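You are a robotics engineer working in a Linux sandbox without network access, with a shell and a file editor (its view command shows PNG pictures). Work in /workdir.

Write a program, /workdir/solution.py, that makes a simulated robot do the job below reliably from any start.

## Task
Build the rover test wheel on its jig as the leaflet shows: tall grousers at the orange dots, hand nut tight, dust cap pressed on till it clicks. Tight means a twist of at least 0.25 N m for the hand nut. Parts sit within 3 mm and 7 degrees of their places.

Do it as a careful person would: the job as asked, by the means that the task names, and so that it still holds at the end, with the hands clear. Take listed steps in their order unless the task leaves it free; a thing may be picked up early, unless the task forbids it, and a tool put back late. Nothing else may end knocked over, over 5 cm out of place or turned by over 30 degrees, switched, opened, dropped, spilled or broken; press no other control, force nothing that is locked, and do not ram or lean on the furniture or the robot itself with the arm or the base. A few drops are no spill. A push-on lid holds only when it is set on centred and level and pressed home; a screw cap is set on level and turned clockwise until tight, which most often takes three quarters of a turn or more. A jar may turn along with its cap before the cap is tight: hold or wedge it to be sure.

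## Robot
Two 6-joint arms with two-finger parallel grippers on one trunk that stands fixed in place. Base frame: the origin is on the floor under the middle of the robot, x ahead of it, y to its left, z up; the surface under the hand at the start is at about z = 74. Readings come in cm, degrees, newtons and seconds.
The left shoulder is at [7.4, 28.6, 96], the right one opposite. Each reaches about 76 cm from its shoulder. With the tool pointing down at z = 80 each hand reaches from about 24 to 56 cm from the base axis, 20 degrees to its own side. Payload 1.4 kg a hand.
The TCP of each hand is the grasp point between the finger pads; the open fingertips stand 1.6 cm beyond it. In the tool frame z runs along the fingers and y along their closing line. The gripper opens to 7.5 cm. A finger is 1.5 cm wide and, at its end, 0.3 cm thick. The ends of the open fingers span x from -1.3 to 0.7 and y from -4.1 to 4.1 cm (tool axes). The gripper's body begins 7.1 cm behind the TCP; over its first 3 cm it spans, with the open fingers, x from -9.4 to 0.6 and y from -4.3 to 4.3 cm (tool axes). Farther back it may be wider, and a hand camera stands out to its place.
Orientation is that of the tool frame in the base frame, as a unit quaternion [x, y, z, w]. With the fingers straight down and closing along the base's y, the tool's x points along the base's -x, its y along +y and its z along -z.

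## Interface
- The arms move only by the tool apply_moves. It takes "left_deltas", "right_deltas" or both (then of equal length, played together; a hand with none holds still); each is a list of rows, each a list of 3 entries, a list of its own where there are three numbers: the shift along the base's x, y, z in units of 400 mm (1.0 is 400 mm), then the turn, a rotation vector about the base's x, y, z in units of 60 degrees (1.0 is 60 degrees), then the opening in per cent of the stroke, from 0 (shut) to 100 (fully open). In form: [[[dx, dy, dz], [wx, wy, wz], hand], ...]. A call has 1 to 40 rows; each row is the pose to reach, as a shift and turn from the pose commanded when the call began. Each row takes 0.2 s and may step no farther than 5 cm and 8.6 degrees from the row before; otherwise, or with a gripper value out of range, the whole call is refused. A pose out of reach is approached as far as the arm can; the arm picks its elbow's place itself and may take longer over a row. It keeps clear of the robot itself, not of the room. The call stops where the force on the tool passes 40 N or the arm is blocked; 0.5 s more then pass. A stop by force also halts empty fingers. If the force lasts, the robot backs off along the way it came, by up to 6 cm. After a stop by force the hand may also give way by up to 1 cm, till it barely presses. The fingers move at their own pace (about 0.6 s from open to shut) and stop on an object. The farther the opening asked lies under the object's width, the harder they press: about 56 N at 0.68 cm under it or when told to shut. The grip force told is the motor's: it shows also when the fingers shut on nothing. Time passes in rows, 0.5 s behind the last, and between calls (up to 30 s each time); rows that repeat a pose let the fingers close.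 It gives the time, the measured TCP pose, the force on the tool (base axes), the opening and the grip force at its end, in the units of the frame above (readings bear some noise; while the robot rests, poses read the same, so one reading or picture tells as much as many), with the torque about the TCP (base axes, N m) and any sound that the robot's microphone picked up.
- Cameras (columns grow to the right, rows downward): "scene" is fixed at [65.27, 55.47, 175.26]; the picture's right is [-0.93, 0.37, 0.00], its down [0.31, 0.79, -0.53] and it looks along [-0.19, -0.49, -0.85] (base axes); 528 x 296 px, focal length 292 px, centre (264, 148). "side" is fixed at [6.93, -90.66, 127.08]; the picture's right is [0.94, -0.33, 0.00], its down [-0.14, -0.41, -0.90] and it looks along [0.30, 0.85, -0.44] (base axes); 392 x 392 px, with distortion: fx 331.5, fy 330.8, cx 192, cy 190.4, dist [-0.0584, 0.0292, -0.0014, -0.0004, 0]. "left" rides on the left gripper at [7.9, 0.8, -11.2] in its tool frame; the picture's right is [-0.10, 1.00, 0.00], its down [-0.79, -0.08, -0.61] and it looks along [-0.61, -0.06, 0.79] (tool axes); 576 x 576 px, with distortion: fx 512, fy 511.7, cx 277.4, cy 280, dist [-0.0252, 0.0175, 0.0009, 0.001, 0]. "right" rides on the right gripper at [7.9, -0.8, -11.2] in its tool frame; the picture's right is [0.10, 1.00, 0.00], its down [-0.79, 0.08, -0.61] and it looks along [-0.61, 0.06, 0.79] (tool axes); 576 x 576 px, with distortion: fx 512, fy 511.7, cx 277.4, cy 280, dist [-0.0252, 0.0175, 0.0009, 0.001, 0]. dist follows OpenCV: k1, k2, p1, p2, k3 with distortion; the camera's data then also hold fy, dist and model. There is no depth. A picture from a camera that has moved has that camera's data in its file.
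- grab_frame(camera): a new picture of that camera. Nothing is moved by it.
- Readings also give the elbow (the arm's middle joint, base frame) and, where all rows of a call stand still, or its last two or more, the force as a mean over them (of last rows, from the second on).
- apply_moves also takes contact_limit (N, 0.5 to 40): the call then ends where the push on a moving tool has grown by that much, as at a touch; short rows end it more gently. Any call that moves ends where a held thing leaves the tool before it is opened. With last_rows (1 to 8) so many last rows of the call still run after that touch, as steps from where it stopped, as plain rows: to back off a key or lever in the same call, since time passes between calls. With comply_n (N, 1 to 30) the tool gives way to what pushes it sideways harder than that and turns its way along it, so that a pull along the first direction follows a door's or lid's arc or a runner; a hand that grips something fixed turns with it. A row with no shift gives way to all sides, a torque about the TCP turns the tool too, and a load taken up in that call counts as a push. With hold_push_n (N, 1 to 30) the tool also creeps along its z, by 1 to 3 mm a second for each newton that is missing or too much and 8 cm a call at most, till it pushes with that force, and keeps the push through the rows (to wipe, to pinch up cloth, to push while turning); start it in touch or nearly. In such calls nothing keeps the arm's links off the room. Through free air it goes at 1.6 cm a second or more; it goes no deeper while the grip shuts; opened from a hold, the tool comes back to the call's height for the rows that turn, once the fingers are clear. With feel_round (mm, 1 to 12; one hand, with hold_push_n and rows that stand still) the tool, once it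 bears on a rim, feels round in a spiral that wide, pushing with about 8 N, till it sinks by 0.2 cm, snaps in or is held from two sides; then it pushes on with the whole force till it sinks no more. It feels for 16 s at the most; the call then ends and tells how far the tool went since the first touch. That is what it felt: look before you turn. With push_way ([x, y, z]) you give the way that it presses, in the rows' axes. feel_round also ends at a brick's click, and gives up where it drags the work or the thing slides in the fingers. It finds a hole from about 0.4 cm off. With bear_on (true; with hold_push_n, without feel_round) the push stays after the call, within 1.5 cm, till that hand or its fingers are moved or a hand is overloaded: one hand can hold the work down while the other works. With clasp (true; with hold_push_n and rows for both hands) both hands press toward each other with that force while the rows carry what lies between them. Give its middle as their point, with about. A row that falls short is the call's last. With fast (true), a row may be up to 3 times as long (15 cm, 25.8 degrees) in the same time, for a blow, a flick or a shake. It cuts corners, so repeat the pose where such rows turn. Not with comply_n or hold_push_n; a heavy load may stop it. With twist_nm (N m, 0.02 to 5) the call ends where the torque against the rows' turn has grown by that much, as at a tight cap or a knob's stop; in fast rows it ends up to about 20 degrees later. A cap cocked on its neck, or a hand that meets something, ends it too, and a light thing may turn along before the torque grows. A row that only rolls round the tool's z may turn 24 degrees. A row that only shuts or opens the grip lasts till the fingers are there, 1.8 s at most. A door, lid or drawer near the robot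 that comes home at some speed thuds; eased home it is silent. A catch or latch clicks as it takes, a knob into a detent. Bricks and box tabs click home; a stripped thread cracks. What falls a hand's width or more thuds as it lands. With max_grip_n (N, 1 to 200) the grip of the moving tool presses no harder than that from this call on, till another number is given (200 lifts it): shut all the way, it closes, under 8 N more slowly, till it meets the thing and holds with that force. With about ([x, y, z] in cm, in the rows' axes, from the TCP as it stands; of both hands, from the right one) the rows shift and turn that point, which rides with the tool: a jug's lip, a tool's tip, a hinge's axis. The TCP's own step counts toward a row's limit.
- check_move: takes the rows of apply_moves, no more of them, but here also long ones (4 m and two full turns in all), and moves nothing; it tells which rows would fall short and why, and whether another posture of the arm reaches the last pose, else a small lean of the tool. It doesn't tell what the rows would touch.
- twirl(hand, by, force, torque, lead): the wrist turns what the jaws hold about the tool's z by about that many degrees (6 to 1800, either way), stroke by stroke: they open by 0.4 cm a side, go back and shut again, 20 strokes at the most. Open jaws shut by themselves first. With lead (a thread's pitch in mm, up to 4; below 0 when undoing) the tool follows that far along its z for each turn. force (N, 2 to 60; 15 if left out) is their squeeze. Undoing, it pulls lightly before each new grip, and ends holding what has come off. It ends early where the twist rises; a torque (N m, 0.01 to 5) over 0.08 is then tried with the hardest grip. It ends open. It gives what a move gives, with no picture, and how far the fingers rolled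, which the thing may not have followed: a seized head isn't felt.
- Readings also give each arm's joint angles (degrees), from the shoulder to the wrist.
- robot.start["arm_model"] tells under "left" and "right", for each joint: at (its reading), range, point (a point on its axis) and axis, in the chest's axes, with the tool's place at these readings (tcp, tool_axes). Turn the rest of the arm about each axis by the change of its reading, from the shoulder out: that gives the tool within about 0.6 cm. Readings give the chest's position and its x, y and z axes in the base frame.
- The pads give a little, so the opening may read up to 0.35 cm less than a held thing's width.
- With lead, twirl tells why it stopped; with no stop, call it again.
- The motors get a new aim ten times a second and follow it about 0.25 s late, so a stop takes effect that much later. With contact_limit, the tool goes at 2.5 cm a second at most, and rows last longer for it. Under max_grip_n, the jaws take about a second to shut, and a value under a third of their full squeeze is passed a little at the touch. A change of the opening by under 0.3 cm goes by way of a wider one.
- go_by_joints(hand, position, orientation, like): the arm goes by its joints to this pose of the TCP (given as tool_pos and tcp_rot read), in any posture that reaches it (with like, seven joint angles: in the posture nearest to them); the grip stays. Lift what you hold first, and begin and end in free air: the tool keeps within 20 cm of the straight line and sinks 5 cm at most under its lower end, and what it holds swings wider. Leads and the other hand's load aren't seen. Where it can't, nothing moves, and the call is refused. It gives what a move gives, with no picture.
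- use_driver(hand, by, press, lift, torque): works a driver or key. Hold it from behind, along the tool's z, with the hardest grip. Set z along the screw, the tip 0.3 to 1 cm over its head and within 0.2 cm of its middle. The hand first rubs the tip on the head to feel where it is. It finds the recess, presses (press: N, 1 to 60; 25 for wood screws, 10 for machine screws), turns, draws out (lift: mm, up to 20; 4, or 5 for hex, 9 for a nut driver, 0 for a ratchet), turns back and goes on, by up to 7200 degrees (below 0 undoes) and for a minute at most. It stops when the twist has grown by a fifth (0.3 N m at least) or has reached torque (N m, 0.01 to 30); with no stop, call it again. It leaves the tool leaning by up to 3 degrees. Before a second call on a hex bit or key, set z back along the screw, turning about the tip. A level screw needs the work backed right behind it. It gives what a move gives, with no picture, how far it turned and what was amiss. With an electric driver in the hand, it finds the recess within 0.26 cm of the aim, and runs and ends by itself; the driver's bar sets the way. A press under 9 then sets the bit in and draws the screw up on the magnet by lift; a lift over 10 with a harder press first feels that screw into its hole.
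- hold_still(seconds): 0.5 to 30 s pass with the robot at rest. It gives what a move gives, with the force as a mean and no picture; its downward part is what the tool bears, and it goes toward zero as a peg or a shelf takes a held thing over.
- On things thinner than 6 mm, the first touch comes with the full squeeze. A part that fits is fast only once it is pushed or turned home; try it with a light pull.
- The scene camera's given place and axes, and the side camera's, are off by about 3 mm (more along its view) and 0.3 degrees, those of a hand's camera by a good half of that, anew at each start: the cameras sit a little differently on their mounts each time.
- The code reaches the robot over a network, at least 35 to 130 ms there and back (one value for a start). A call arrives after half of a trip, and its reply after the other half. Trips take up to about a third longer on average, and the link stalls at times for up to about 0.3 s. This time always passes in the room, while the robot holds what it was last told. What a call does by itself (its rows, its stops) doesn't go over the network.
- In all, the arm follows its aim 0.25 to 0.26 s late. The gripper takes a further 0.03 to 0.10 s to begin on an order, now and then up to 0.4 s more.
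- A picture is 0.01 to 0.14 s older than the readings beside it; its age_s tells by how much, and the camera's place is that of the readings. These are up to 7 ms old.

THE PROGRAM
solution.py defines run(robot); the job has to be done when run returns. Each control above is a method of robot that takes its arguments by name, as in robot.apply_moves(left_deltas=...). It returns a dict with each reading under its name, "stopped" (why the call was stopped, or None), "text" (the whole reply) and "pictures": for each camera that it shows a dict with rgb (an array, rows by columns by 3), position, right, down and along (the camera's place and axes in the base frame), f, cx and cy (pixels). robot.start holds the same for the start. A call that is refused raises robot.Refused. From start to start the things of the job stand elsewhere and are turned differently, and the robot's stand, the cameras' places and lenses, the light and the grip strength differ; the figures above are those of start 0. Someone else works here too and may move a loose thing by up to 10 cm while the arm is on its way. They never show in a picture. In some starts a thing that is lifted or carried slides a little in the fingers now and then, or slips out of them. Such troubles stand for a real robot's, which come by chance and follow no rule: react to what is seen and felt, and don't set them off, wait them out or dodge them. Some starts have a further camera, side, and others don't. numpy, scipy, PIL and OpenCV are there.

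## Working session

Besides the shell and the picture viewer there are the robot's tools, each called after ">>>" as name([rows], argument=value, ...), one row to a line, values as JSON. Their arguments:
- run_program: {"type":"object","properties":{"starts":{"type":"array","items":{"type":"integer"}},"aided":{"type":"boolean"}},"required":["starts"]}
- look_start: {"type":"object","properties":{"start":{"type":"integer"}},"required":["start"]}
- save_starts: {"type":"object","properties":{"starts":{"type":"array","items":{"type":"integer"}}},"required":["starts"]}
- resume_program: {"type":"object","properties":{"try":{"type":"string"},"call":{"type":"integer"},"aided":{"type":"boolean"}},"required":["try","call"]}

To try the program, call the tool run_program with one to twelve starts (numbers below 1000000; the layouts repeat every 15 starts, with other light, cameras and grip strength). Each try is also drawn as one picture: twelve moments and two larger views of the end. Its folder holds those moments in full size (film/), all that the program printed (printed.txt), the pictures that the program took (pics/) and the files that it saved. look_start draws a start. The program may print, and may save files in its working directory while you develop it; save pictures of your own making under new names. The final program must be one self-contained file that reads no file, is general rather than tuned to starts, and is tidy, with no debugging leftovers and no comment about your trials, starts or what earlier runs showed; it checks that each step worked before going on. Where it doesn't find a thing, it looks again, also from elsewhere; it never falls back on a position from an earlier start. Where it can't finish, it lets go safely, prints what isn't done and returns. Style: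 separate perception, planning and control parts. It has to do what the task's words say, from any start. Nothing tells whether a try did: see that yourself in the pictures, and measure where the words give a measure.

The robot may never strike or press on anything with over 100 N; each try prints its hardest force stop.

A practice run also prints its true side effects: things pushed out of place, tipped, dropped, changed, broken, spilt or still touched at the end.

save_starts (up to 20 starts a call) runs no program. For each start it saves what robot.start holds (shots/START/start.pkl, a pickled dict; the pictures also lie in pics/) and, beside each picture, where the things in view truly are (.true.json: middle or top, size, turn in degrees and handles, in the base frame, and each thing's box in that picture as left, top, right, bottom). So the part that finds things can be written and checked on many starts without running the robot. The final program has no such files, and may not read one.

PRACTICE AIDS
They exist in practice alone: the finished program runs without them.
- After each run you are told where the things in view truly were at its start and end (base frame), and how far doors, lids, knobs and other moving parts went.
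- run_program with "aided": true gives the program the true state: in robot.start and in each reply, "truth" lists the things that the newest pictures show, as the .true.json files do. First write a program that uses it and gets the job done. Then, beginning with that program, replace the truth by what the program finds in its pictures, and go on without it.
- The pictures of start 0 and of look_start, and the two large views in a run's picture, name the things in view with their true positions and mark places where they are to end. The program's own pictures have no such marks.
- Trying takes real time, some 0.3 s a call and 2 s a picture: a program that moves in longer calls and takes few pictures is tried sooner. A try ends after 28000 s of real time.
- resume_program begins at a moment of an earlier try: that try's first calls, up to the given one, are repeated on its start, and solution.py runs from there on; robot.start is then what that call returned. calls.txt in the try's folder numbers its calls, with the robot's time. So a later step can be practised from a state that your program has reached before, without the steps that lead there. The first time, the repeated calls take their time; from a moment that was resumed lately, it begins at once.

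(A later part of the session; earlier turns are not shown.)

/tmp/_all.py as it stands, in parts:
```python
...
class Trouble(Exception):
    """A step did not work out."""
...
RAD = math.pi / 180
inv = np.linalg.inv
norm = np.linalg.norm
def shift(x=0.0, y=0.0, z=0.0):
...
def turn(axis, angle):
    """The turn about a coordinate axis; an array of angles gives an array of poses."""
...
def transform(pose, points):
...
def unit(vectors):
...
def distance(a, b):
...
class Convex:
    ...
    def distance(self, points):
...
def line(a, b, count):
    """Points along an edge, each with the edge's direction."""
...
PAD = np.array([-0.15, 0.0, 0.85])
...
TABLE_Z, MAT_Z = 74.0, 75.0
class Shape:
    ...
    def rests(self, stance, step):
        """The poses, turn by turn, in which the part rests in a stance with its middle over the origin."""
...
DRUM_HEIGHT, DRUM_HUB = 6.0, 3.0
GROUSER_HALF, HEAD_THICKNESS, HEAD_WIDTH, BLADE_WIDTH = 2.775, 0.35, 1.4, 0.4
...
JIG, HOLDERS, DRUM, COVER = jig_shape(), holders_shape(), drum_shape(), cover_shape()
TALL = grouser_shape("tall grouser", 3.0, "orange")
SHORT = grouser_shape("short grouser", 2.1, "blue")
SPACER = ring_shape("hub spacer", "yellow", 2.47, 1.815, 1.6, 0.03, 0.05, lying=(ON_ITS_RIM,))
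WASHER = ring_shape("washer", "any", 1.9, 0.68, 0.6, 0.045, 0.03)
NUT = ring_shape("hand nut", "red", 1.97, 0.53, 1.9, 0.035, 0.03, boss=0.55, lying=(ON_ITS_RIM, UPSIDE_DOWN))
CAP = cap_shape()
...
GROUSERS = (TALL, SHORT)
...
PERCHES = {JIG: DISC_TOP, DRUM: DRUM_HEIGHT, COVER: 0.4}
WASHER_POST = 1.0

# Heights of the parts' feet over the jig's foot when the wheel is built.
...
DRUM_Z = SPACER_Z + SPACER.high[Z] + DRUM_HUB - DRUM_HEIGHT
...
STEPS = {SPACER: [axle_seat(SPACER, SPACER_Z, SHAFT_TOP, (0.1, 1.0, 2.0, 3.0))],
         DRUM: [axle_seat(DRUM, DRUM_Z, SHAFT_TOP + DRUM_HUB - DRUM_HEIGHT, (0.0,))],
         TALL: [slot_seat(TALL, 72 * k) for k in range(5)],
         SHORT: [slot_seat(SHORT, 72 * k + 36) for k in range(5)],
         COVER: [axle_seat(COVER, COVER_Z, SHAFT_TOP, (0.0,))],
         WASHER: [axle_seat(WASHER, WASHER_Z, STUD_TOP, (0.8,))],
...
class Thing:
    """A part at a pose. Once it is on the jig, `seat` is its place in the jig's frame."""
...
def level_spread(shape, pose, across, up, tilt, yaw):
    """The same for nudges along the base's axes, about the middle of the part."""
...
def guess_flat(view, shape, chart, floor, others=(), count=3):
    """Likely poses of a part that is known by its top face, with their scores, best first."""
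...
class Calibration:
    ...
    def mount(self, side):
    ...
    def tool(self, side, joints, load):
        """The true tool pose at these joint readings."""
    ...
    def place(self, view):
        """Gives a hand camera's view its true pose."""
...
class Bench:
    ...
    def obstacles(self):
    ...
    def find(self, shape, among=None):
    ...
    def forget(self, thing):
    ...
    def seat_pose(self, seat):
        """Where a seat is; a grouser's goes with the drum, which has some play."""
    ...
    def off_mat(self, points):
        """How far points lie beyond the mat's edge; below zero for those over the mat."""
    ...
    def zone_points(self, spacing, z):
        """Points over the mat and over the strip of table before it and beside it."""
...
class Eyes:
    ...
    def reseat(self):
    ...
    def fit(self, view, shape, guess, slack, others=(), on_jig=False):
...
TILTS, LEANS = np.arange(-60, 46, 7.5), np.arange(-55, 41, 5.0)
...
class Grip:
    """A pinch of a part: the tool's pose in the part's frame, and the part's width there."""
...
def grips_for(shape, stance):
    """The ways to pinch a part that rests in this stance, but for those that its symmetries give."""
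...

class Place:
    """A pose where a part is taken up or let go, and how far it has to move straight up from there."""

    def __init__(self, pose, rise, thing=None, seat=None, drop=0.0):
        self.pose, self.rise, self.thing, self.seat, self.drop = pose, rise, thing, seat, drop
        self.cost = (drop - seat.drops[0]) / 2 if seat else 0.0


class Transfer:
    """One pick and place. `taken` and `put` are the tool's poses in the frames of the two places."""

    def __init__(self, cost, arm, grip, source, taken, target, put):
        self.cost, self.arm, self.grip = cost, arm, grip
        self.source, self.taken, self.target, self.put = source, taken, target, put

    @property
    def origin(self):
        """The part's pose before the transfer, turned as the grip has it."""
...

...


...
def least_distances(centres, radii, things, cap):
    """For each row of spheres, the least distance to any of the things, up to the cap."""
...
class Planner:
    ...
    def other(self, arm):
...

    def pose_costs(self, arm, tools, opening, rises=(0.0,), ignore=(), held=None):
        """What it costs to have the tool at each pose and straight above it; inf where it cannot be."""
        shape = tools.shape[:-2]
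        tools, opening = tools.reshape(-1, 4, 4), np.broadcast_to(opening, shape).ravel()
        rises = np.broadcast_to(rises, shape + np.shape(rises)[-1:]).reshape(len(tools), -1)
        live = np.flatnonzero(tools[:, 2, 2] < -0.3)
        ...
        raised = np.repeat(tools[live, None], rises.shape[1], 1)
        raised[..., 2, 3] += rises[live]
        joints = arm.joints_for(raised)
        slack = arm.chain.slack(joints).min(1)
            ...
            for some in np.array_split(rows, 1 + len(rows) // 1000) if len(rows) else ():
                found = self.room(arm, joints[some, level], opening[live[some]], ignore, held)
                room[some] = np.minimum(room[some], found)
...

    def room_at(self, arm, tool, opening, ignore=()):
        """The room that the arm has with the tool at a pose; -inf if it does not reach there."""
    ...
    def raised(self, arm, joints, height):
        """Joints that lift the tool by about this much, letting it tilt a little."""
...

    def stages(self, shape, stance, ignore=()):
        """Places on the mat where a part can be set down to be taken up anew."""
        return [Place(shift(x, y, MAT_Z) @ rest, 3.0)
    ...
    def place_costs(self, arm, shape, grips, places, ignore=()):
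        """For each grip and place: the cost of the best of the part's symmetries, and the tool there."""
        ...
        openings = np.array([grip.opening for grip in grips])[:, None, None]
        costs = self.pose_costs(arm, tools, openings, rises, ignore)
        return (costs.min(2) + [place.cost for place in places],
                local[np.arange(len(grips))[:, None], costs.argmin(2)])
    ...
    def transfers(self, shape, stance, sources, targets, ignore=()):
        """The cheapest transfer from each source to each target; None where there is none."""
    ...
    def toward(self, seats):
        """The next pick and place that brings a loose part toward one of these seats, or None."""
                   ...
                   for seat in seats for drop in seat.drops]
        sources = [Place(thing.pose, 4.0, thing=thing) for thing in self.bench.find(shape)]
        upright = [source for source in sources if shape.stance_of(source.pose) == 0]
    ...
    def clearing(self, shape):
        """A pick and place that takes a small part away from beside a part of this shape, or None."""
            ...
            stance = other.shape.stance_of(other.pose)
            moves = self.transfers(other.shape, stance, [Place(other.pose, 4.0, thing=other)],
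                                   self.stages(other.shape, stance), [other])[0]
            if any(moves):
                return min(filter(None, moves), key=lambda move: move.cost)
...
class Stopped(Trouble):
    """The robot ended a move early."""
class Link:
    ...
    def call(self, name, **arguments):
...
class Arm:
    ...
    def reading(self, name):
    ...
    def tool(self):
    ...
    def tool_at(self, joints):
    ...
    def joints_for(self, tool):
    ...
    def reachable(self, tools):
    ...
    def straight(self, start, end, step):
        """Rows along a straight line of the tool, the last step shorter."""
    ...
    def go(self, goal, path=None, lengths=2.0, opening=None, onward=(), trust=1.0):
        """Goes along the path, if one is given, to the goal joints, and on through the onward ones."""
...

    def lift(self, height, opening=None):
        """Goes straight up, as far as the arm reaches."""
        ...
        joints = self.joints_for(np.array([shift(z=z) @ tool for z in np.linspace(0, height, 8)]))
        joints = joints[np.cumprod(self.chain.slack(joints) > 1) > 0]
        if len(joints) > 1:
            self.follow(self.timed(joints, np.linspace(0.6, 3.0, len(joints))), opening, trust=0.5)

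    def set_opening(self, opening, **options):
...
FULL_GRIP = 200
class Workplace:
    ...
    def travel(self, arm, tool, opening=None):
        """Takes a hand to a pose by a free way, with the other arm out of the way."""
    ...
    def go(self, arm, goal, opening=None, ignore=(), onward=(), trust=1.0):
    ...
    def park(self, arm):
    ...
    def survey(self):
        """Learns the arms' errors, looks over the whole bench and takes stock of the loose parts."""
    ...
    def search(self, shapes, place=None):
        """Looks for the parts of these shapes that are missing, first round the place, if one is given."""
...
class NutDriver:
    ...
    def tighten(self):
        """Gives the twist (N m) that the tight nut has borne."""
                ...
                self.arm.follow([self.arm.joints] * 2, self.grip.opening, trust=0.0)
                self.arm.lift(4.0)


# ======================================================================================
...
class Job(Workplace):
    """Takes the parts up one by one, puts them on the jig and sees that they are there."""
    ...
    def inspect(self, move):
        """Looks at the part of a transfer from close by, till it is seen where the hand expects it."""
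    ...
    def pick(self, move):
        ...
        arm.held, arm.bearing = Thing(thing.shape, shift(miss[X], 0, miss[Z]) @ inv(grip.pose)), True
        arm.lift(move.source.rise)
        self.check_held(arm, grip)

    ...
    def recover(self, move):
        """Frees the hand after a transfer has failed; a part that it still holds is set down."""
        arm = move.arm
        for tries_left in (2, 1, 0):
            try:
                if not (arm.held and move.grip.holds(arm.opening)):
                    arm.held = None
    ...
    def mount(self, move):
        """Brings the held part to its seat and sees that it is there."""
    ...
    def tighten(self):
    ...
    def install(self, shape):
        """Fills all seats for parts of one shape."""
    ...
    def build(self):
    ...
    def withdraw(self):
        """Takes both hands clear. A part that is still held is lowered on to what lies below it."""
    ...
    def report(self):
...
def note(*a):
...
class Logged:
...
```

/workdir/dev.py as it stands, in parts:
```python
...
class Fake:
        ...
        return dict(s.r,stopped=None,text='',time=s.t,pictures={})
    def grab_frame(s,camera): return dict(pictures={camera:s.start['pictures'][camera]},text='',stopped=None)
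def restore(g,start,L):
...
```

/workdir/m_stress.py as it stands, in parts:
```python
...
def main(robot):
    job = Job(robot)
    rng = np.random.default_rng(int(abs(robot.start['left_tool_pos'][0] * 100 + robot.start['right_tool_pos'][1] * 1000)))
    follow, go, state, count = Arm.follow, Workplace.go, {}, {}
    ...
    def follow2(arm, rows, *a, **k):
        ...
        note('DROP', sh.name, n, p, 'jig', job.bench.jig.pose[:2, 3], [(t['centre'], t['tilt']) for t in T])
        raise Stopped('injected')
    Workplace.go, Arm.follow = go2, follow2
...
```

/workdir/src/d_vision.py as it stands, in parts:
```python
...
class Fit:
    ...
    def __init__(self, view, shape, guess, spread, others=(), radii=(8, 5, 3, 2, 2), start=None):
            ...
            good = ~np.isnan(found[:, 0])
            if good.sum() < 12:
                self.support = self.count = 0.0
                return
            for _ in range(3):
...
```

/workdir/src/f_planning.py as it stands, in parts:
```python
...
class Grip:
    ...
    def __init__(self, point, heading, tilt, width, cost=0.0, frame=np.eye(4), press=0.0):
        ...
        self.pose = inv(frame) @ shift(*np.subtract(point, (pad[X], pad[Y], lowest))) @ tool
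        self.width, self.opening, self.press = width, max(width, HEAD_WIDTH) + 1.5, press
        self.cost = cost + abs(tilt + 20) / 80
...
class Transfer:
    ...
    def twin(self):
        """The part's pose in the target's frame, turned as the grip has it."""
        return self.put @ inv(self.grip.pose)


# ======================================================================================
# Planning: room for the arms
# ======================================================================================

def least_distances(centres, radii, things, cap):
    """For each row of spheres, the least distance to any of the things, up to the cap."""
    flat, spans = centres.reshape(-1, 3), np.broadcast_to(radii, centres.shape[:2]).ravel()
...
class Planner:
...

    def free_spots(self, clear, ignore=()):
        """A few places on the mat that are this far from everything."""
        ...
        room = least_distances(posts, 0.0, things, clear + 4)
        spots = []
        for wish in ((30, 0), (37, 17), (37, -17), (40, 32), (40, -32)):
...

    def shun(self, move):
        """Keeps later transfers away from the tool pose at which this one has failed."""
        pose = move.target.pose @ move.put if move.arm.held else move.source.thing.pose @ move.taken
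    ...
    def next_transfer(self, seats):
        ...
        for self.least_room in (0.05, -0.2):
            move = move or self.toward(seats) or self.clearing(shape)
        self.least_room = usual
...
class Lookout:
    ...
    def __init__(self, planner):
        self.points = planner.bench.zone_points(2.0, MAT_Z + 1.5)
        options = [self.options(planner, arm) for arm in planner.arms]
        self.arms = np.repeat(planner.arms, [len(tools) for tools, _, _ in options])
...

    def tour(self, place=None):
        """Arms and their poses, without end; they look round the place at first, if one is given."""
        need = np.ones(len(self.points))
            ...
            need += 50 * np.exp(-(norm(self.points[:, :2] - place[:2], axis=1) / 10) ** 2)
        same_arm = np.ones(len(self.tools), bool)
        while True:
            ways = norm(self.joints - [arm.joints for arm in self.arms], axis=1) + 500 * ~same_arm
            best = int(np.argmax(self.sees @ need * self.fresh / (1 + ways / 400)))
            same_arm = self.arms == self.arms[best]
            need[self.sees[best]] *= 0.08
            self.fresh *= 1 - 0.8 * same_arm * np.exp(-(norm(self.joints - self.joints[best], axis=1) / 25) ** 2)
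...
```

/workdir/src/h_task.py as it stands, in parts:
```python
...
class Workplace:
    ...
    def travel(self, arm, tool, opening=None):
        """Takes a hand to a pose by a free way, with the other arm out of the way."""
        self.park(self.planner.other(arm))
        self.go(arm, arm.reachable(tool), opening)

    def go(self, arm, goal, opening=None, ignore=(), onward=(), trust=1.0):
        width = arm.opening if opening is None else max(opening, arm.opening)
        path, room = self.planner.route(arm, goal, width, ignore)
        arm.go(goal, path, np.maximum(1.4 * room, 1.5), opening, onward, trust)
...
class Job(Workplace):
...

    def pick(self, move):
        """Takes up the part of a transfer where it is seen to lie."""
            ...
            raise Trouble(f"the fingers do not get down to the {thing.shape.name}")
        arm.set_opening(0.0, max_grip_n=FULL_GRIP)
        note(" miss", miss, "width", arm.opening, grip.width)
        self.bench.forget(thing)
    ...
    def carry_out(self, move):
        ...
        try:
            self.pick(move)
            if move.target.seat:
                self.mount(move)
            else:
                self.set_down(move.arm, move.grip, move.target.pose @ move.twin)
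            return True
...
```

```bash
cd /workdir; cat ed.py; cat > cover.py <<'EOF'
import dev,sys,warnings,time
warnings.simplefilter('ignore')
dev.load_dev(globals()); note=lambda *a:None
def setup(run,upto):
    st,L=dev.looks(run); l=L[-1]
    job=Job(dev.Fake(globals(),st)); c=job.calibration
    c.state,c.covariance,c.seen_at=l['cal'][0].copy(),l['cal'][1].copy(),dict(l['cal'][2]); job.eyes.reseat()
    return job
def stage(job,shape,xy):
    b=job.bench; job.calibration.state[60:62]=xy; job.eyes.reseat(); b.mounted=[]; b.loose=[]
    for s,seats in STEPS.items():
        if s is shape and s not in GROUSERS: break
        for seat in (seats[:3] if s is shape else seats): b.mounted.append(Thing(s,b.jig.pose@seat.pose,seat.pose))
        if s is shape: break
if __name__=='__main__':
    job=setup('023_start0',0); P=job.planner; rng=np.random.default_rng(0)
    for shape,stance in ((WASHER,0),(NUT,0),(CAP,0),(CAP,1),(TALL,2),(SHORT,2),(SHORT,1)):
        print(shape.name,stance)
        for r in (9.5,10.5,11.5,12.5,14):
            row=''
            for xy in ((45.5,3.2),(55.5,-1.8)):
                stage(job,shape,xy)
                for a in range(60,301,24):
                    a2=a+rng.uniform(-10,10); rests=shape.rests(stance,15)
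                    t=Thing(shape,shift(*xy,75)@shift(r*math.cos(a2*RAD),r*math.sin(a2*RAD))@rests[rng.integers(len(rests))]); job.bench.loose=[t]
                    if JIG.distance(transform(inv(job.bench.jig.pose)@t.pose,shape.corners)).min()<0: row+=' '; continue
                    c='.'
                    for P.least_room,ch in ((0.3,'#'),(0.05,'+'),(-0.2,'-')):
                        if any(np.isfinite(P.place_costs(arm,shape,grips_for(shape,stance),[Place(t.pose,4.0,thing=t)],[t])[0]).any() for arm in job.arms): c=ch; break
                    row+=c
                row+=' | '
            print('  ',r,row,flush=True)
EOF
time python cover.py
```

```text
def edit(p,*pairs):
    p='/workdir/src/'+[f for f in sorted(__import__('os').listdir('/workdir/src')) if f.startswith(p)][0]
    s=open(p).read()
    for a,b in pairs:
        if isinstance(a,tuple): i=s.index(a[0]); j=s.index(a[1],i) if a[1] else len(s); s=s[:i]+b+s[j:]; continue
        assert s.count(a)==1,(p,a,s.count(a))
        s=s.replace(a,b)
    open(p,'w').write(s)
washer 0
   9.5             |             | 
   10.5 #-#.-##.#.# | .+#--#--##. | 
   11.5 .########## | .#########. | 
   12.5 +#########- | +#########. | 
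   14 ##########- | ########### | 
hand nut 0
   9.5             |             | 
   10.5 #+#--#####. | .#+--##+#+. | 
   11.5 .#########. | .#########. | 
   12.5 ########### | +#########. | 
   14 ########### | ########### | 
dust cap 0
   9.5 -+-.--.---. | ..-..--.-+. | 
   10.5 #-+-+#####. | --####+-#+. | 
   11.5 +########+- | ##########. | 
   12.5 ########### | +#########- | 
   14 ########### | ########### | 
dust cap 1
   9.5 .-...-..... | ...+....... | 
   10.5 --+-.###+-. | .+-.---##-# | 
   11.5 ---+-#.#-#+ | -#####-++-# | 
   12.5 ###+##+##++ | #########++ | 
   14 +########## | ########### | 
tall grouser 2
   9.5    .        |          .  | 
   10.5 . -.  ..... | .- -.       | 
   11.5 .########.# | .-##-###-## | 
   12.5 -##+####### | .##.#.##.#. | 
   14 .########## | +#+######.. | 
short grouser 2
   9.5             | ...   .     | 
   10.5  .-+-   -   | ....    #.  | 
   11.5 .##..+####. | ...#####... | 
   12.5 .####.#..#. | -###.#####. | 
   14 .+###.#+.#. | ###.#.###.# | 
short grouser 1
   9.5     ... .   |   ...     . | 
   10.5 .  #+#-.#   |    ......   | 
   11.5 .+####+#.#+ | .+##.#-#+#. | 
   12.5 ########### | ...-#-#+#+# | 
   14 .#########+ | ..######### | 
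real	1m29.701s
user	2m48.255s
sys	0m0.419s
```

```bash
cd /workdir; python - <<'EOF'
from ed import edit
edit('d',("""            if good.sum() < 12:
                self.support = self.count = 0.0
""","""            # Seen edge-on, a colourless ring would fit any straight line.
            edge_on = shape is WASHER and unit(view.pose[:3, 3] - thing.middle) @ self.pose[:3, Z] < 0.15
            if good.sum() < 12 or edge_on:
                self.support = self.count = 0.0
"""))
edit('f',
("""        return self.put @ inv(self.grip.pose)

""","""        return self.put @ inv(self.grip.pose)


class Shove(Transfer):
    \"\"\"A transfer in which the shut fingers push the part over the mat.\"\"\"

    LENGTH = 5.0

"""),
(("    def free_spots(self, clear, ignore=()):","        spots = []"),'''    def openness(self, points, cap, ignore=()):
        """How far points of the mat are from all that stands on it, up to the cap."""
        things = [thing for thing in self.bench.things + self.bench.fittings if thing not in ignore]
        posts = np.stack([np.c_[points[:, :2], np.full(len(points), MAT_Z + z)] for z in (0.2, 1.5, 4.0)], 1)
        return least_distances(posts, 0.0, things, cap)

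    def free_spots(self, clear, ignore=()):
        """A few places on the mat that are this far from everything."""
        points = self.bench.chart.points[::4, ::4].reshape(-1, 2)
        points = points[self.bench.off_mat(points) < -3.5]
        room = self.openness(points, clear + 4, ignore)
'''),
("""    def shun(self, move):
""",'''    def ways_out(self, thing):
        """The directions in which a crowded part can slide over the mat, each with the room that it gains."""
        corners = transform(thing.pose, np.unique(thing.shape.corners.round(1), axis=0))
        if abs(corners[:, Z].min() - MAT_Z) > 0.7:
            return []
        ways = turn(Z, np.arange(0, 360, 15))[:, :3, X]
        slides = ways[:, None] * np.linspace(0, Shove.LENGTH, 4)[:, None]
        swept = (slides[:, 1:, None] + corners).reshape(len(ways), -1, 3)
        free = least_distances(swept, 0.0, [other for other in self.bench.obstacles() if other is not thing], 1.0) > 0
        before, after = (self.openness(thing.middle + slides[:, k], 7.0, [thing]) for k in (0, -1))
        good = free & (after > before + 0.5) & (self.bench.off_mat(thing.middle + slides[:, -1]) < -2)
        return list(zip(ways[good], (after - before)[good]))

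    def shoving(self, shape):
        """A push that takes a crowded part of this shape into the open, or None."""
        grips = [Grip((0, 0, 0), heading, tilt, 0.0) for heading in range(0, 360, 20) for tilt in TILTS[::2]]
        poses, shoves = np.array([grip.pose for grip in grips]), []
        for thing, arm in itertools.product(self.bench.find(shape), self.arms):
            corners = transform(thing.pose, shape.corners)
            for way, gain in self.ways_out(thing):
                x, y, _ = thing.middle + way * (((corners - thing.middle) @ way).min() - 1.1)
                starts, slide = shift(x, y, corners[:, Z].min()) @ poses, way * (Shove.LENGTH + 0.7)
                # The flat of a finger pushes best.
                costs = [grip.cost for grip in grips] - np.abs(poses[:, :3, Y] @ way) - gain / 2
                for share, rises, ignore in ((0, (0, 1.6, 4), []), (0.5, (0,), [thing]), (1, (0, 1.6, 4), [thing])):
                    costs += self.pose_costs(arm, shift(*slide * share) @ starts, 0.0, rises, ignore) / 2
                best, taken = costs.argmin(), inv(thing.pose) @ starts
                if np.isfinite(costs[best]):
                    shoves.append(Shove(costs[best], arm, grips[best], Place(thing.pose, 4.0, thing=thing), taken[best],
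                                        Place(shift(*slide) @ thing.pose, 4.0), taken[best]))
        return min(shoves, key=lambda shove: shove.cost, default=None)

    def shun(self, move):
'''),
("move = move or self.toward(seats) or self.clearing(shape)","move = move or self.toward(seats) or self.clearing(shape) or self.shoving(shape)"),
("self.width, self.opening, self.press = width, max(width, HEAD_WIDTH) + 1.5, press",
 "self.width, self.opening, self.press = width, width and max(width, HEAD_WIDTH) + 1.5, press"),
("""        self.points = planner.bench.zone_points(2.0, MAT_Z + 1.5)
""","""        self.bench, self.points = planner.bench, planner.bench.zone_points(2.0, MAT_Z + 1.5)
"""),
("""    def tour(self, place=None):
""",'''    def behind_wheel(self):
        """For each pose and point, whether the drum on the jig is in the way."""
        eyes = (self.tools @ [arm.camera for arm in self.arms])[:, None, :3, 3]
        hidden = np.zeros(self.sees.shape, bool)
        for drum, z in itertools.product(self.bench.find(DRUM, self.bench.mounted), np.linspace(0, DRUM_HEIGHT, 3)):
            share = (drum.pose[Z, 3] + z - self.points[:, Z:]) / (eyes - self.points)[..., Z:]
            hidden |= norm((self.points + share * (eyes - self.points) - drum.middle)[..., :2], axis=-1) < 9.5
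        return hidden

    def tour(self, place=None):
'''),
("""        same_arm = np.ones(len(self.tools), bool)
""","""        sees, same_arm = self.sees & ~self.behind_wheel(), np.ones(len(self.tools), bool)
"""),
("np.argmax(self.sees @ need * self.fresh","np.argmax(sees @ need * self.fresh"),
("need[self.sees[best]] *= 0.08","need[sees[best]] *= 0.08"),
)
edit('h',
("""        self.park(self.planner.other(arm))
        self.go(arm, arm.reachable(tool), opening)
""","""        self.park(self.planner.other(arm))
        cramped = opening is not None and self.planner.room_at(arm, arm.tool, opening) < 0
        self.go(arm, arm.reachable(tool), None if cramped else opening)
        if cramped:
            arm.set_opening(opening)
"""),
(("    def pick(self, move):","        arm.set_opening(0.0, max_grip_n=FULL_GRIP)\n        note(\" miss\""),'''    def reach_for(self, move):
        """Brings the fingers down beside the part of a transfer, where it is seen to lie. Gives by how much they miss."""
        self.inspect(move)
        arm, thing, grip = move.arm, move.source.thing, move.grip
        grasp = thing.pose @ move.taken
        hover, low = shift(z=move.source.rise) @ grasp, shift(z=0.7) @ grasp
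        descent = arm.straight(hover, low, 1.2) + arm.straight(low, shift(z=-grip.press) @ grasp, 0.35)
        arm.set_opening(grip.opening)
        self.go(arm, arm.reachable(hover), None, [thing], descent, trust=0.0)
        miss = (inv(arm.tool) @ grasp @ shift(*PAD))[:3, 3] - PAD
        if norm(miss) > 1.0:
            raise Trouble(f"the fingers do not get down to the {thing.shape.name}")
        return miss

    def shove(self, move):
        """Pushes the part of a transfer over the mat, and finds it again."""
        self.reach_for(move)
        arm, thing = move.arm, move.source.thing
        self.bench.forget(thing)
        arm.slide(shift(*(move.target.pose - move.source.pose)[:3, 3]) @ arm.tool_at(arm.aim), 0.5)
        note(" SHOVED", (move.target.pose - move.source.pose)[:3, 3], arm.reading("ft_force"))
        arm.lift(move.target.rise)
        self.search([thing.shape], arm.tool[:3, 3])

    def pick(self, move):
        """Takes up the part of a transfer."""
        miss = self.reach_for(move)
        arm, thing, grip = move.arm, move.source.thing, move.grip
'''),
("""            self.pick(move)
            if move.target.seat:
                self.mount(move)
            else:
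""","""            if isinstance(move, Shove):
                self.shove(move)
            elif move.target.seat:
                self.pick(move)
                self.mount(move)
            else:
                self.pick(move)
"""),
)
EOF
sed -i 's/^                    row+=c$/                    if c in ".-":\n                        P.least_room=0.05; c="S" if P.shoving(shape) else c\n                    row+=c/' cover.py; time python cover.py;  python wt.py 023_start0 340 380;  python wt.py 023_start4 415 455
```

```text
washer 0
   9.5             |             | 
   10.5 #-#.-##.#.# | .+#--#--##. | 
   11.5 .########## | .#########. | 
   12.5 +#########S | +#########. | 
   14 ##########- | ########### | 
hand nut 0
   9.5             |             | 
   10.5 #+#--#####. | .#+--##+#+. | 
   11.5 .#########. | .#########. | 
   12.5 ########### | +#########. | 
   14 ########### | ########### | 
dust cap 0
   9.5 -+S.--.---. | ..-..--.S+. | 
   10.5 #S+S+#####. | -S####+-#+. | 
   11.5 +########+- | ##########. | 
   12.5 ########### | +#########- | 
   14 ########### | ########### | 
dust cap 1
   9.5 .-S..-..... | ...+....... | 
   10.5 -S+-S###+S. | .+SS-S-##-# | 
   11.5 SSS+S#S#S#+ | -#####S++S# | 
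   12.5 ###+##+##++ | #########++ | 
   14 +########## | ########### | 
tall grouser 2
   9.5    .        |          .  | 
   10.5 . SS  SSSSS | .- -.       | 
   11.5 S########S# | .S##S###S## | 
   12.5 S##+####### | .##S#S##S#S | 
   14 S########## | +#+######SS | 
short grouser 2
   9.5             | ...   .     | 
   10.5  .S+-   S   | .SS.    #S  | 
   11.5 S##..+####. | .SS#####SS. | 
   12.5 S####S#SS#S | -###S#####S | 
   14 .+###S#+S#S | ###S#S###S# | 
short grouser 1
   9.5     ..S S   |   ...     . | 
   10.5 .  #+#-.#   |    ..S..S   | 
   11.5 .+####+#S#+ | .+##S#S#+#. | 
   12.5 ########### | SSSS#S#+#+# | 
   14 S#########+ | SS######### | 
349 vis 1.00 t 0.2 err 0.1 sup 0.88 seen 1.00 tilt 0 cos 0.74 face [144. 137. 119.] ring [52. 65. 52.]
360 vis 0.42 t 5.5 
415 vis 1.00 t 0.2 err 0.1 sup 0.90 seen 1.00 tilt 0 cos 0.74 face [165. 160. 145.] ring [65. 82. 69.]
426 vis 0.21 t 5.3 
428 vis 0.38 t 5.1 
432 vis 0.79 t 0.1 err 0.1 sup 0.98 seen 0.74 tilt 0 cos 0.75 face [237. 233. 219.] ring [81. 99. 87.]
434 vis 0.42 t 0.2 err 0.2 sup 1.00 seen 0.31 tilt 0 cos 0.97 face [81. 78. 73.] ring [90. 92. 82.]
448 vis 0.21 t 4.5 
real	6m9.776s
user	11m2.071s
sys	0m0.432s
```

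```bash
cd /workdir; python - <<'EOF'
from ed import edit
edit('f',
(("class Place:","class Transfer:"),'''class Place:
    """A pose where a part is taken up or let go, and how far the tool has to rise from there.

    The tool rises straight up, but from a `sheltered` place it draws back along its fingers.
    """

    def __init__(self, pose, rise, thing=None, seat=None, drop=0.0, sheltered=False):
        self.pose, self.rise, self.thing, self.seat, self.drop = pose, rise, thing, seat, drop
        self.sheltered, self.cost = sheltered, (drop - seat.drops[0]) / 2 if seat else 0.0


def way_up(tools, sheltered):
    """How the tool moves for each cm that it rises."""
    return np.where(np.expand_dims(sheltered, -1), tools[..., :3, Z] / tools[..., Z, Z, None], (0, 0, 1))


'''),
("""    def pose_costs(self, arm, tools, opening, rises=(0.0,), ignore=(), held=None):
        \"\"\"What it costs to have the tool at each pose and straight above it; inf where it cannot be.\"\"\"
        shape = tools.shape[:-2]
""","""    def pose_costs(self, arm, tools, opening, rises=(0.0,), ignore=(), sheltered=False):
        \"\"\"What it costs to have the tool at each pose and risen from it; inf where it cannot be.\"\"\"
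        shape, ways = tools.shape[:-2], way_up(tools, sheltered).reshape(-1, 1, 3)
"""),
("        raised[..., 2, 3] += rises[live]\n","        raised[..., :3, 3] += rises[live, :, None] * ways[live]\n"),
("opening[live[some]], ignore, held)","opening[live[some]], ignore)"),
("""        costs = self.pose_costs(arm, tools, openings, rises, ignore)
""","""        costs = self.pose_costs(arm, tools, openings, rises, ignore, [[place.sheltered] for place in places])
"""),
("""    def stages(self, shape, stance, ignore=()):
""",'''    def source(self, thing):
        """The place from which a loose part is taken; it may lie under the wheel's rim."""
        corners = transform(inv(self.bench.jig.pose) @ thing.pose, thing.shape.corners)
        under = (norm(corners[:, :2], axis=1) < WHEEL_RADIUS + 1) & (corners[:, Z] < DRUM_Z)
        return Place(thing.pose, 4.0, thing, sheltered=under.any() and self.bench.landmark is not self.bench.jig)

    def stages(self, shape, stance, ignore=()):
'''),
("sources = [Place(thing.pose, 4.0, thing=thing) for thing in self.bench.find(shape)]","sources = [self.source(thing) for thing in self.bench.find(shape)]"),
("""            moves = self.transfers(other.shape, stance, [Place(other.pose, 4.0, thing=other)],
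                                   self.stages(other.shape, stance), [other])[0]
""","""            moves = self.transfers(other.shape, stance, [self.source(other)], self.stages(other.shape, stance), [other])[0]
"""),
(("            corners = transform(thing.pose, shape.corners)\n            for way, gain","        return min(shoves"),'''            source, corners = self.source(thing), transform(thing.pose, shape.corners)
            for way, gain in self.ways_out(thing):
                x, y, _ = thing.middle + way * (((corners - thing.middle) @ way).min() - 1.1)
                starts, slide = shift(x, y, corners[:, Z].min()) @ poses, way * (Shove.LENGTH + 0.7)
                # The flat of a finger pushes best.
                costs = [grip.cost for grip in grips] - np.abs(poses[:, :3, Y] @ way) - gain / 2
                for share, rises, ignore in ((0, (0, 1.6, 4), []), (0.5, (0,), [thing]), (1, (0, 1.6, 4), [thing])):
                    live = np.isfinite(costs)
                    tools = shift(*slide * share) @ starts[live]
                    costs[live] += self.pose_costs(arm, tools, 0.0, rises, ignore, source.sheltered and not share) / 2
                best, taken = costs.argmin(), inv(thing.pose) @ starts
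                if np.isfinite(costs[best]):
                    target = Place(shift(*slide) @ thing.pose, 4.0)
                    shoves.append(Shove(costs[best], arm, grips[best], source, taken[best], target, taken[best]))
'''),
("rises = np.broadcast_to(rises, shape + np.shape(rises)[-1:]).reshape(len(tools), -1)","rises = np.broadcast_to(rises, shape + np.shape(rises)[-1:]).reshape(-1, np.shape(rises)[-1])"),
)
edit('c',("WASHER_POST = 1.0\n","WASHER_POST, WHEEL_RADIUS = 1.0, 11.0\n"))
edit('g',(("    def lift(self, height, opening=None):","        joints = joints[np.cumprod"),'''    def lift(self, height, sheltered=False):
        """Goes up, as far as the arm reaches."""
        tool = self.tool
        way = way_up(tool, sheltered)
        joints = self.joints_for(np.array([shift(*way * z) @ tool for z in np.linspace(0, height, 8)]))
'''),("len(joints))), opening, trust=0.5)","len(joints))), trust=0.5)"))
edit('h',
("        hover, low = shift(z=move.source.rise) @ grasp, shift(z=0.7) @ grasp\n","        hover, low = (shift(*way_up(grasp, move.source.sheltered) * z) @ grasp for z in (move.source.rise, 0.7))\n"),
("        arm.lift(move.source.rise)\n        self.check_held","        arm.lift(move.source.rise, move.source.sheltered)\n        self.check_held"),
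("""                    arm.lift(4.0)
                    return
""","""                    arm.lift(4.0, sheltered)
                    return
"""),
("""        arm = move.arm
        for tries_left in (2, 1, 0):
""","""        arm = move.arm
        sheltered = move.source.sheltered and arm.tool[Z, 3] < MAT_Z + DRUM_Z + 2
        for tries_left in (2, 1, 0):
"""),
)
EOF
grep -n "\.lift(" src/*.py | grep "," ; sed -i 's/\[Place(t.pose,4.0,thing=t)\]/[P.source(t)]/; s/for r in (9.5,10.5,11.5,12.5,14)/for r in (9.5,10.5,11.5,12.5)/' cover.py; (time python cover.py) > /tmp/a.txt 2>&1 &
cat > wt2.py <<'EOF'
import dev,sys,warnings,time
warnings.simplefilter('ignore')
dev.load_dev(globals()); note=lambda *a:None
for run,ks,c in (('023_start0',(360,362),[51.4,-10.8,75.3]),('023_start4',(426,428),[50.4,-11.7,75.3]),('023_start4',(445,448,450,453),[52.4,-9.5,75.3])):
    st,L=dev.looks(run)
    for l in L:
        if l['k'] not in ks: continue
        eyes,v,_=dev.restore(globals(),st,l); b=eyes.bench; b.loose=[t for t in b.loose if t.shape is not WASHER]
        pose=shift(*c)@shift(z=-.3); f=eyes.fit(v,WASHER,pose,level_spread(WASHER,pose,.4,.05,.1,4),b.things)
        G=guess_flat(v,WASHER,b.chart,MAT_Z,b.things,count=12)
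        print(l['k'],f'sup {f.support:.2f} seen {f.seen:.2f} n {f.count}',[(round(s,2),round(distance(p,pose),1)) for s,p in G])
EOF
python wt2.py; wait; cat /tmp/a.txt
```

```text
src/h_task.py:337:        arm.lift(move.source.rise, move.source.sheltered)
src/h_task.py:377:                    arm.lift(4.0, sheltered)
src/h_task.py:381:                arm.lift(max(MAT_Z + STUD_TOP + 1 - foot, 0.5) if on_jig else 2.0)
src/h_task.py:472:            arm.lift(max(seat.clear - (arm.tool @ arm.held.pose - goal)[Z, 3], 0.5))
360 sup 0.94 seen 0.45 n 51.0 [(0.41, 9.1), (0.38, 12.6), (0.38, 8.4), (0.38, 10.8), (0.36, 13.7), (0.34, 12.6), (0.33, 16.7), (0.33, 21.3), (0.31, 17.8), (0.3, 0.5), (0.29, 8.3), (0.29, 12.4)]
362 sup 0.00 seen 0.00 n 0.0 [(0.44, 13.9), (0.41, 10.4), (0.4, 15.1), (0.38, 36.3), (0.37, 35.2), (0.37, 28.2), (0.36, 36.1), (0.36, 33.1), (0.35, 34.0), (0.34, 26.6), (0.33, 19.4), (0.33, 37.5)]
426 sup 0.88 seen 0.21 n 23.0 [(0.41, 11.1), (0.4, 9.3), (0.39, 10.0), (0.35, 26.5), (0.32, 29.9), (0.32, 12.4), (0.32, 42.4), (0.31, 42.1), (0.31, 4.8), (0.29, 40.2), (0.29, 38.4), (0.29, 27.5)]
428 sup 0.92 seen 0.32 n 36.0 [(0.43, 22.4), (0.43, 18.0), (0.43, 19.7), (0.42, 13.9), (0.42, 15.7), (0.41, 9.3), (0.4, 11.9), (0.4, 10.6), (0.39, 24.3), (0.37, 12.8), (0.34, 9.0), (0.34, 37.1)]
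445 sup 0.00 seen 0.00 n 0.0 [(0.46, 20.9), (0.45, 16.3), (0.41, 14.7), (0.41, 22.2), (0.39, 14.2), (0.38, 24.1), (0.38, 22.3), (0.38, 18.3), (0.37, 12.6), (0.37, 16.0), (0.37, 20.3), (0.37, 27.7)]
448 sup 0.00 seen 0.00 n 0.0 [(0.52, 20.9), (0.41, 27.3), (0.37, 26.3), (0.34, 34.6), (0.34, 25.9), (0.31, 25.7), (0.31, 22.9), (0.31, 36.6), (0.29, 36.8), (0.28, 24.8), (0.27, 39.0), (0.27, 24.1)]
453 sup 0.00 seen 0.00 n 0.0 [(0.48, 16.6), (0.43, 14.3), (0.43, 20.5), (0.36, 22.6), (0.35, 25.9), (0.34, 12.8), (0.33, 41.2), (0.33, 27.8), (0.32, 32.8), (0.32, 28.0), (0.32, 17.8), (0.31, 34.2)]
washer 0
   9.5             |             | 
   10.5 ###-###+### | .##+-#++##- | 
   11.5 -########## | .#########. | 
   12.5 +#########+ | +#########. | 
hand nut 0
   9.5             |             | 
   10.5 ###-+###### | .##.##+###. | 
   11.5 ##########. | .#########. | 
   12.5 +#########+ | .#########. | 
dust cap 0
   9.5 +#-++##.+#- | --+..++S+#. | 
   10.5 ##########. | -##-+#++##. | 
   11.5 ##########+ | .#########. | 
   12.5 ########### | S########## | 
dust cap 1
   9.5 +-S--S.-S.. | .+-+-S+.S+. | 
   10.5 ##S++#S+#++ | .##++#+++#+ | 
   11.5 S##+S##++#S | #+###++#+#- | 
   12.5 #+######### | +##+##+##+# | 
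tall grouser 2
   9.5      S    . |   .      S  | 
   10.5 . S  S+S    |  SS   S   # | 
   11.5 .S#######+S | .S###S##+#S | 
   12.5 +##S######S | #########SS | 
short grouser 2
   9.5        .... |     .       | 
   10.5 .#       S# |  S .-#.#S . | 
   11.5 S##.######+ | -##.#S##S#. | 
   12.5 SS##+#S##S. | ##S######SS | 
short grouser 1
   9.5 ..S. S. ..  |     ..      | 
   10.5 #    S#- S. | .   .S.## . | 
   11.5 S#S####+##- | .S###S####. | 
   12.5 S#S#######S | SS+######SS | 

real	2m36.563s
user	4m44.808s
sys	0m0.328s
```

```bash
cd /workdir; python - <<'EOF'
from ed import edit
edit('e',("""        guesses = rough = [pose for _, pose in guess_flat(view, shape, chart, MAT_Z, others)]
        if shape is WASHER:
""","""        count = 20 if shape is WASHER and shape in self.fallen else 3
        guesses = [pose for _, pose in guess_flat(view, shape, chart, MAT_Z, others, count)]
        rough = guesses[:3]
        if shape is WASHER:
"""),("rough = rough + [pose for _, pose in guess_flat(view, shape, around, z, count=2)]","rough += [pose for _, pose in guess_flat(view, shape, around, z, count=2)]"))
EOF
(python wt.py 023_start0 330 422 > /tmp/a.txt) & (python wt.py 023_start4 415 455 > /tmp/b.txt; python wt.py 023_start6 490 530 >> /tmp/b.txt); wait; cat /tmp/a.txt /tmp/b.txt
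cat > m_near.py <<'EOF'
CHANCE = {SPACER: 0.0, DRUM: 0.0, TALL: 0.4, SHORT: 0.4, COVER: 0.0, WASHER: 1, NUT: 1, CAP: 1}
def main(robot):
    job = Job(robot)
    rng = np.random.default_rng(int(abs(robot.start['left_tool_pos'][0] * 100 + robot.start['right_tool_pos'][1] * 1000)))
    mount, count = Job.mount, {}
    def mount2(s, move):
        arm = move.arm; sh = arm.held.shape
        if rng.random() >= CHANCE[sh] or count.get(sh, 0) >= (2 if sh in GROUSERS else 1): return mount(s, move)
        seat = move.target.seat; jig = s.bench.jig.pose[:3, 3]
        tool = shift(z=seat.clear) @ s.bench.seat_pose(seat) @ move.twin @ inv(arm.held.pose)
        mid = transform(tool @ arm.held.pose, [sh.middle])[0]
        for _ in range(30):
            a = rng.uniform(90, 270) * RAD; r = rng.uniform(10.3, 12.3)
            goal = shift(jig[0] + r * math.cos(a) - mid[0], jig[1] + r * math.sin(a) - mid[1], 0 if sh in GROUSERS else -3) @ tool
            if s.planner.room_at(arm, goal, arm.opening + 1) > 0.8: break
        else: return mount(s, move)
        count[sh] = count.get(sh, 0) + 1
        s.travel(arm, goal); arm.set_opening(arm.opening + 1.5); arm.held = None
        arm.link.call('grab_frame', camera='scene'); p = arm.tool[:3, 3]
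        T = sorted([t for t in arm.link.readings['truth'] if sh.name in t['name']], key=lambda t: norm(p[:2] - t['centre'][:2]) + 50 * (abs(t['centre'][2] - 80.7) < 0.15 and t['tilt'] < 5))[:1]
        note('DROP', sh.name, p, [(t['centre'], t['tilt'], round(norm(jig[:2] - t['centre'][:2]), 1)) for t in T])
        raise Stopped('injected')
    Job.mount = mount2
    job.SEARCH_VIEWS = 12
    job.survey()
    for shape in STEPS:
        try:
            job.install(shape)
        except Trouble as e:
            note('GIVE UP', e); print('GIVE UP', e)
            if shape in (SPACER, DRUM, NUT): break
            job.withdraw()
        if shape is NUT:
            try: job.tighten()
            except Trouble as e: note('GIVE UP', e)
    job.withdraw(); print(job.report())
EOF
cat dry2.py | head -30; python dry2.py 2>&1 | tail -5 | cut -c1-200; python -c "import dev; dev.build('m_near.py')"; rm -rf /tmp/src_025; cp -r src /tmp/src_025
```

```text
349 vis 1.00 t 0.5 err 0.1 sup 0.88 seen 1.00 tilt 0 cos 0.74 face [144. 137. 119.] ring [52. 65. 52.]
360 vis 0.42 t 0.5 err 0.1 sup 0.94 seen 0.44 tilt 0 cos 0.81 face [103.  69.  49.] ring [80. 80. 66.]
415 vis 1.00 t 0.5 err 0.1 sup 0.90 seen 1.00 tilt 0 cos 0.74 face [165. 160. 145.] ring [65. 82. 69.]
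426 vis 0.21 t 5.9 
428 vis 0.38 t 0.5 err 0.1 sup 0.92 seen 0.32 tilt 0 cos 0.82 face [92. 89. 85.] ring [78. 87. 82.]
432 vis 0.79 t 0.6 err 0.1 sup 0.98 seen 0.74 tilt 0 cos 0.75 face [237. 233. 219.] ring [81. 99. 87.]
434 vis 0.42 t 0.4 err 0.2 sup 1.00 seen 0.31 tilt 0 cos 0.97 face [81. 78. 73.] ring [90. 92. 82.]
448 vis 0.21 t 6.1 
495 vis 1.00 t 0.5 err 0.2 sup 0.95 seen 1.00 tilt 0 cos 0.66 face [186. 187. 185.] ring [ 90. 115. 108.]
507 vis 1.00 t 6.6 err 0.4 sup 0.83 seen 1.00 tilt 11 cos 0.64 face [227. 244. 254.] ring [106. 116. 119.]
510 vis 1.00 t 3.9 err 0.2 sup 0.97 seen 0.92 tilt 9 cos 0.64 face [184. 185. 185.] ring [63. 65. 80.]
import sys
sys.argv=['x']; exec(open('/workdir/dry.py').read().split("if __name__")[0])
ECHO=False; note=lambda *a:print(*a) if 'TROUBLE' in str(a[0]) else None
Eyes.sight_kind=lambda s,v,shape,near=None: s.bench.find(shape)
Eyes.sight_held=lambda *a:True; Eyes.sight_wheel=lambda *a:True; Eyes.sight_holders=lambda *a:None; Eyes.sight_seated=lambda *a:0.0
so=Arm.set_opening
W=[0]
def set_opening(s,o,**k): so(s,o or W[0],**k)
Arm.set_opening=set_opening
pk=Job.pick
def pick(s,m): W[0]=m.grip.width; pk(s,m)
Job.pick=pick
fo=Arm.follow; N=[0]
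def follow(s,rows,opening=None,trust=1.0,**k):
    if 'twist_nm' in k:
        N[0]+=1
        if N[0]%6==0: fo(s,rows[:3]); raise Stopped('twist')
    fo(s,rows,opening,trust,**k)
Arm.follow=follow
Arm.twist=lambda s,p: (N.append(0),0.1 if N[0]%6 else .1*(len(N)%12))[1]
pr=Arm.press; S=[0]
Arm.press=lambda s,f:(pr(s,f),f>10 and s.link.sounds.append("snap"))[0]
for s in (0,1):
    job=make(s); t0=time.process_time()
    try:
        job.survey=lambda *a,**k:None; job.build(); job.withdraw(); print(job.report())
    except Trouble as e: print(e)
    print(s,job.link.robot.t,time.process_time()-t0)
The wheel is built: the hand nut bore 0.60 N m and the dust cap clicked.
0 465.80000000000035 12.622631018
The wheel is built: the hand nut bore 0.60 N m and the dust cap clicked.
1 521.8000000000005 12.160008042
```

>>> run_program(starts=[0,4,11], aided=true)

```text
start 0: the program ran to its end; ended at 1387 s after 620 calls; force stops 0; side effects: none; picture: runs/025_start0/film.png
truly, at the start (base frame, cm): hub spacer middle [29.5, -0.6, 75.8], turned -131.0 degrees; wheel drum middle [46.6, 38.4, 78.0], turned -111.0 degrees; tall grouser middle [26.5, 8.8, 77.8], turned -94.0 degrees; short grouser middle [32.4, -12.1, 77.8], turned 113.0 degrees; tall grouser middle [35.7, 17.1, 77.8], turned 169.0 degrees; short grouser middle [32.6, -19.2, 77.8], turned -139.0 degrees; tall grouser middle [23.0, 22.8, 76.8], turned 69.0 degrees; short grouser middle [29.7, -22.8, 77.8], turned -180.0 degrees; tall grouser middle [31.6, 25.6, 77.8], turned -67.0 degrees; short grouser middle [24.0, -26.2, 77.8], turned -171.0 degrees; tall grouser middle [32.3, 33.1, 77.8], turned -7.0 degrees; short grouser middle [32.9, -37.7, 77.8], turned -88.0 degrees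; wheel cover middle [47.0, -36.3, 75.8], turned -90.0 degrees; thick washer middle [53.0, -20.3, 76.3], turned -90.0 degrees; hand nut middle [41.3, -20.1, 75.9], turned 11.0 degrees; dust cap middle [38.0, 11.7, 75.8], turned 94.0 degrees
truly, at the end (base frame, cm): hub spacer middle [45.5, -1.7, 79.8], turned -108.0 degrees; wheel drum middle [45.5, -1.8, 80.6], turned -163.0 degrees; tall grouser middle [48.3, -10.8, 80.7], turned -73.0 degrees; short grouser middle [42.9, 6.9, 80.7], turned 107.0 degrees; tall grouser middle [48.6, 7.2, 80.7], turned 71.0 degrees; short grouser middle [42.6, -10.3, 80.7], turned -110.0 degrees; tall grouser middle [38.0, 3.9, 80.7], turned 143.0 degrees; short grouser middle [36.5, -1.6, 80.7], turned 179.0 degrees; tall grouser middle [55.0, -1.9, 80.7], turned -1.0 degrees; short grouser middle [52.9, 3.5, 80.7], turned 35.0 degrees; tall grouser middle [37.8, -7.3, 80.7], turned -145.0 degrees; short grouser middle [52.8, -7.1, 80.7], turned -37.0 degrees; wheel cover middle [45.5, -1.8, 84.4], turned -19.0 degrees; thick washer middle [45.5, -1.9, 85.5], turned -77.0 degrees; hand nut middle [45.5, -1.8, 86.7], turned 152.0 degrees; dust cap middle [45.5, -1.8, 88.7], turned 82.0 degrees
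The wheel is built: the hand nut bore 0.58 N m and the dust cap clicked.

start 4: the program ran to its end; ended at 1734 s after 692 calls; force stops 0; side effects: none; picture: runs/025_start4/film.png
truly, at the start (base frame, cm): hub spacer middle [53.5, 18.9, 75.8], turned 67.0 degrees; wheel drum middle [41.3, 40.9, 78.0], turned 179.0 degrees; tall grouser middle [24.6, 7.4, 77.8], turned -51.0 degrees; short grouser middle [27.7, -5.3, 77.8], turned 20.0 degrees; tall grouser middle [25.9, 14.4, 77.8], turned -48.0 degrees; short grouser middle [25.2, -9.7, 77.8], turned 84.0 degrees; tall grouser middle [33.2, 20.9, 77.8], turned -7.0 degrees; short grouser middle [28.5, -21.6, 77.8], turned -79.0 degrees; tall grouser middle [28.5, 22.5, 77.8], turned -5.0 degrees; short grouser middle [37.5, -24.8, 77.8], turned -1.0 degrees; tall grouser middle [29.3, 38.4, 77.8], turned 103.0 degrees; short grouser middle [26.8, -37.5, 77.8], turned 100.0 degrees; wheel cover middle [43.0, -46.2, 75.8], turned -27.0 degrees; thick washer middle [53.0, -20.3, 76.3], turned -90.0 degrees; hand nut middle [38.9, -17.5, 75.9], turned -31.0 degrees; dust cap middle [43.5, 14.0, 75.8], turned -154.0 degrees
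truly, at the end (base frame, cm): hub spacer middle [45.6, -1.7, 79.8], turned 38.0 degrees; wheel drum middle [45.5, -1.8, 80.6], turned 123.0 degrees; short grouser middle [53.0, 3.2, 80.7], turned 33.0 degrees; tall grouser middle [38.1, 4.1, 80.7], turned 141.0 degrees; short grouser middle [43.1, 6.9, 80.7], turned 105.0 degrees; tall grouser middle [48.1, -10.9, 80.7], turned -75.0 degrees; short grouser middle [42.3, -10.2, 80.7], turned -110.0 degrees; tall grouser middle [48.8, 7.1, 80.7], turned 69.0 degrees; short grouser middle [36.3, -9.2, 76.0], turned 0.0 degrees; tall grouser middle [54.9, -2.2, 80.7], turned -3.0 degrees; short grouser middle [36.5, -1.4, 80.7], turned 177.0 degrees; wheel cover middle [45.5, -1.8, 84.4], turned 53.0 degrees; thick washer middle [45.5, -1.8, 85.4], turned -109.0 degrees; hand nut middle [45.5, -1.8, 86.7], turned 45.0 degrees; dust cap middle [45.5, -1.8, 88.7], turned -170.0 degrees
GIVE UP the short grouser does not get to its place
Not done: 1 x short grouser not fitted.

start 11: the program ran to its end; ended at 2051 s after 957 calls; force stops 3, the hardest at 40 N; side effects: none; picture: runs/025_start11/film.png
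truly, at the start (base frame, cm): hub spacer middle [61.9, 19.0, 75.8], turned -169.0 degrees; wheel drum middle [57.0, 37.7, 78.0], turned -90.0 degrees; tall grouser middle [48.0, 17.3, 77.8], turned -129.0 degrees; short grouser middle [39.9, 0.9, 77.8], turned -142.0 degrees; tall grouser middle [34.6, 19.2, 77.8], turned -30.0 degrees; short grouser middle [37.1, -11.7, 77.8], turned 73.0 degrees; tall grouser middle [40.8, 26.6, 77.8], turned -30.0 degrees; short grouser middle [36.6, -16.9, 77.8], turned 16.0 degrees; tall grouser middle [36.5, 29.4, 77.8], turned -117.0 degrees; short grouser middle [32.6, -23.1, 76.8], turned -164.0 degrees; tall grouser middle [42.2, 45.9, 77.8], turned 90.0 degrees; short grouser middle [32.0, -27.6, 76.8], turned -78.0 degrees; wheel cover middle [56.7, -40.7, 75.8], turned -147.0 degrees; thick washer middle [63.0, -15.3, 76.3], turned -90.0 degrees; hand nut middle [54.5, -15.3, 75.9], turned 90.0 degrees; dust cap middle [51.5, 21.2, 75.8], turned 90.0 degrees
truly, at the end (base frame, cm): hub spacer middle [55.5, 3.3, 79.8], turned -177.0 degrees; wheel drum middle [55.5, 3.3, 80.6], turned -162.0 degrees; tall grouser middle [47.9, -2.3, 80.7], turned -144.0 degrees; short grouser middle [46.5, 3.2, 80.7], turned -180.0 degrees; tall grouser middle [58.5, -5.7, 80.7], turned -72.0 degrees; short grouser middle [52.7, 11.9, 80.7], turned 108.0 degrees; tall grouser middle [64.9, 3.4, 80.7], turned 0.0 degrees; short grouser middle [54.2, -6.3, 77.8], turned -9.0 degrees; tall grouser middle [47.8, 8.8, 80.7], turned 144.0 degrees; short grouser middle [52.8, -5.3, 80.7], turned -108.0 degrees; tall grouser middle [58.3, 12.3, 80.7], turned 72.0 degrees; short grouser middle [60.4, -0.1, 79.2], turned -33.0 degrees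; wheel cover middle [55.5, 3.3, 84.4], turned -92.0 degrees; thick washer middle [55.5, 3.2, 85.4], turned 26.0 degrees; hand nut middle [55.5, 3.3, 86.7], turned -66.0 degrees; dust cap middle [38.0, 1.6, 75.8], turned 129.0 degrees
GIVE UP the left arm was stopped: stopped in row 1 (left hand): the force on the tool passed its limit at 40 N (the readings are from after the stop); the commanded pose is now the measured one
GIVE UP the dust cap does not get to its place
Not done: 2 x short grouser not fitted; 1 x dust cap not fitted.
```

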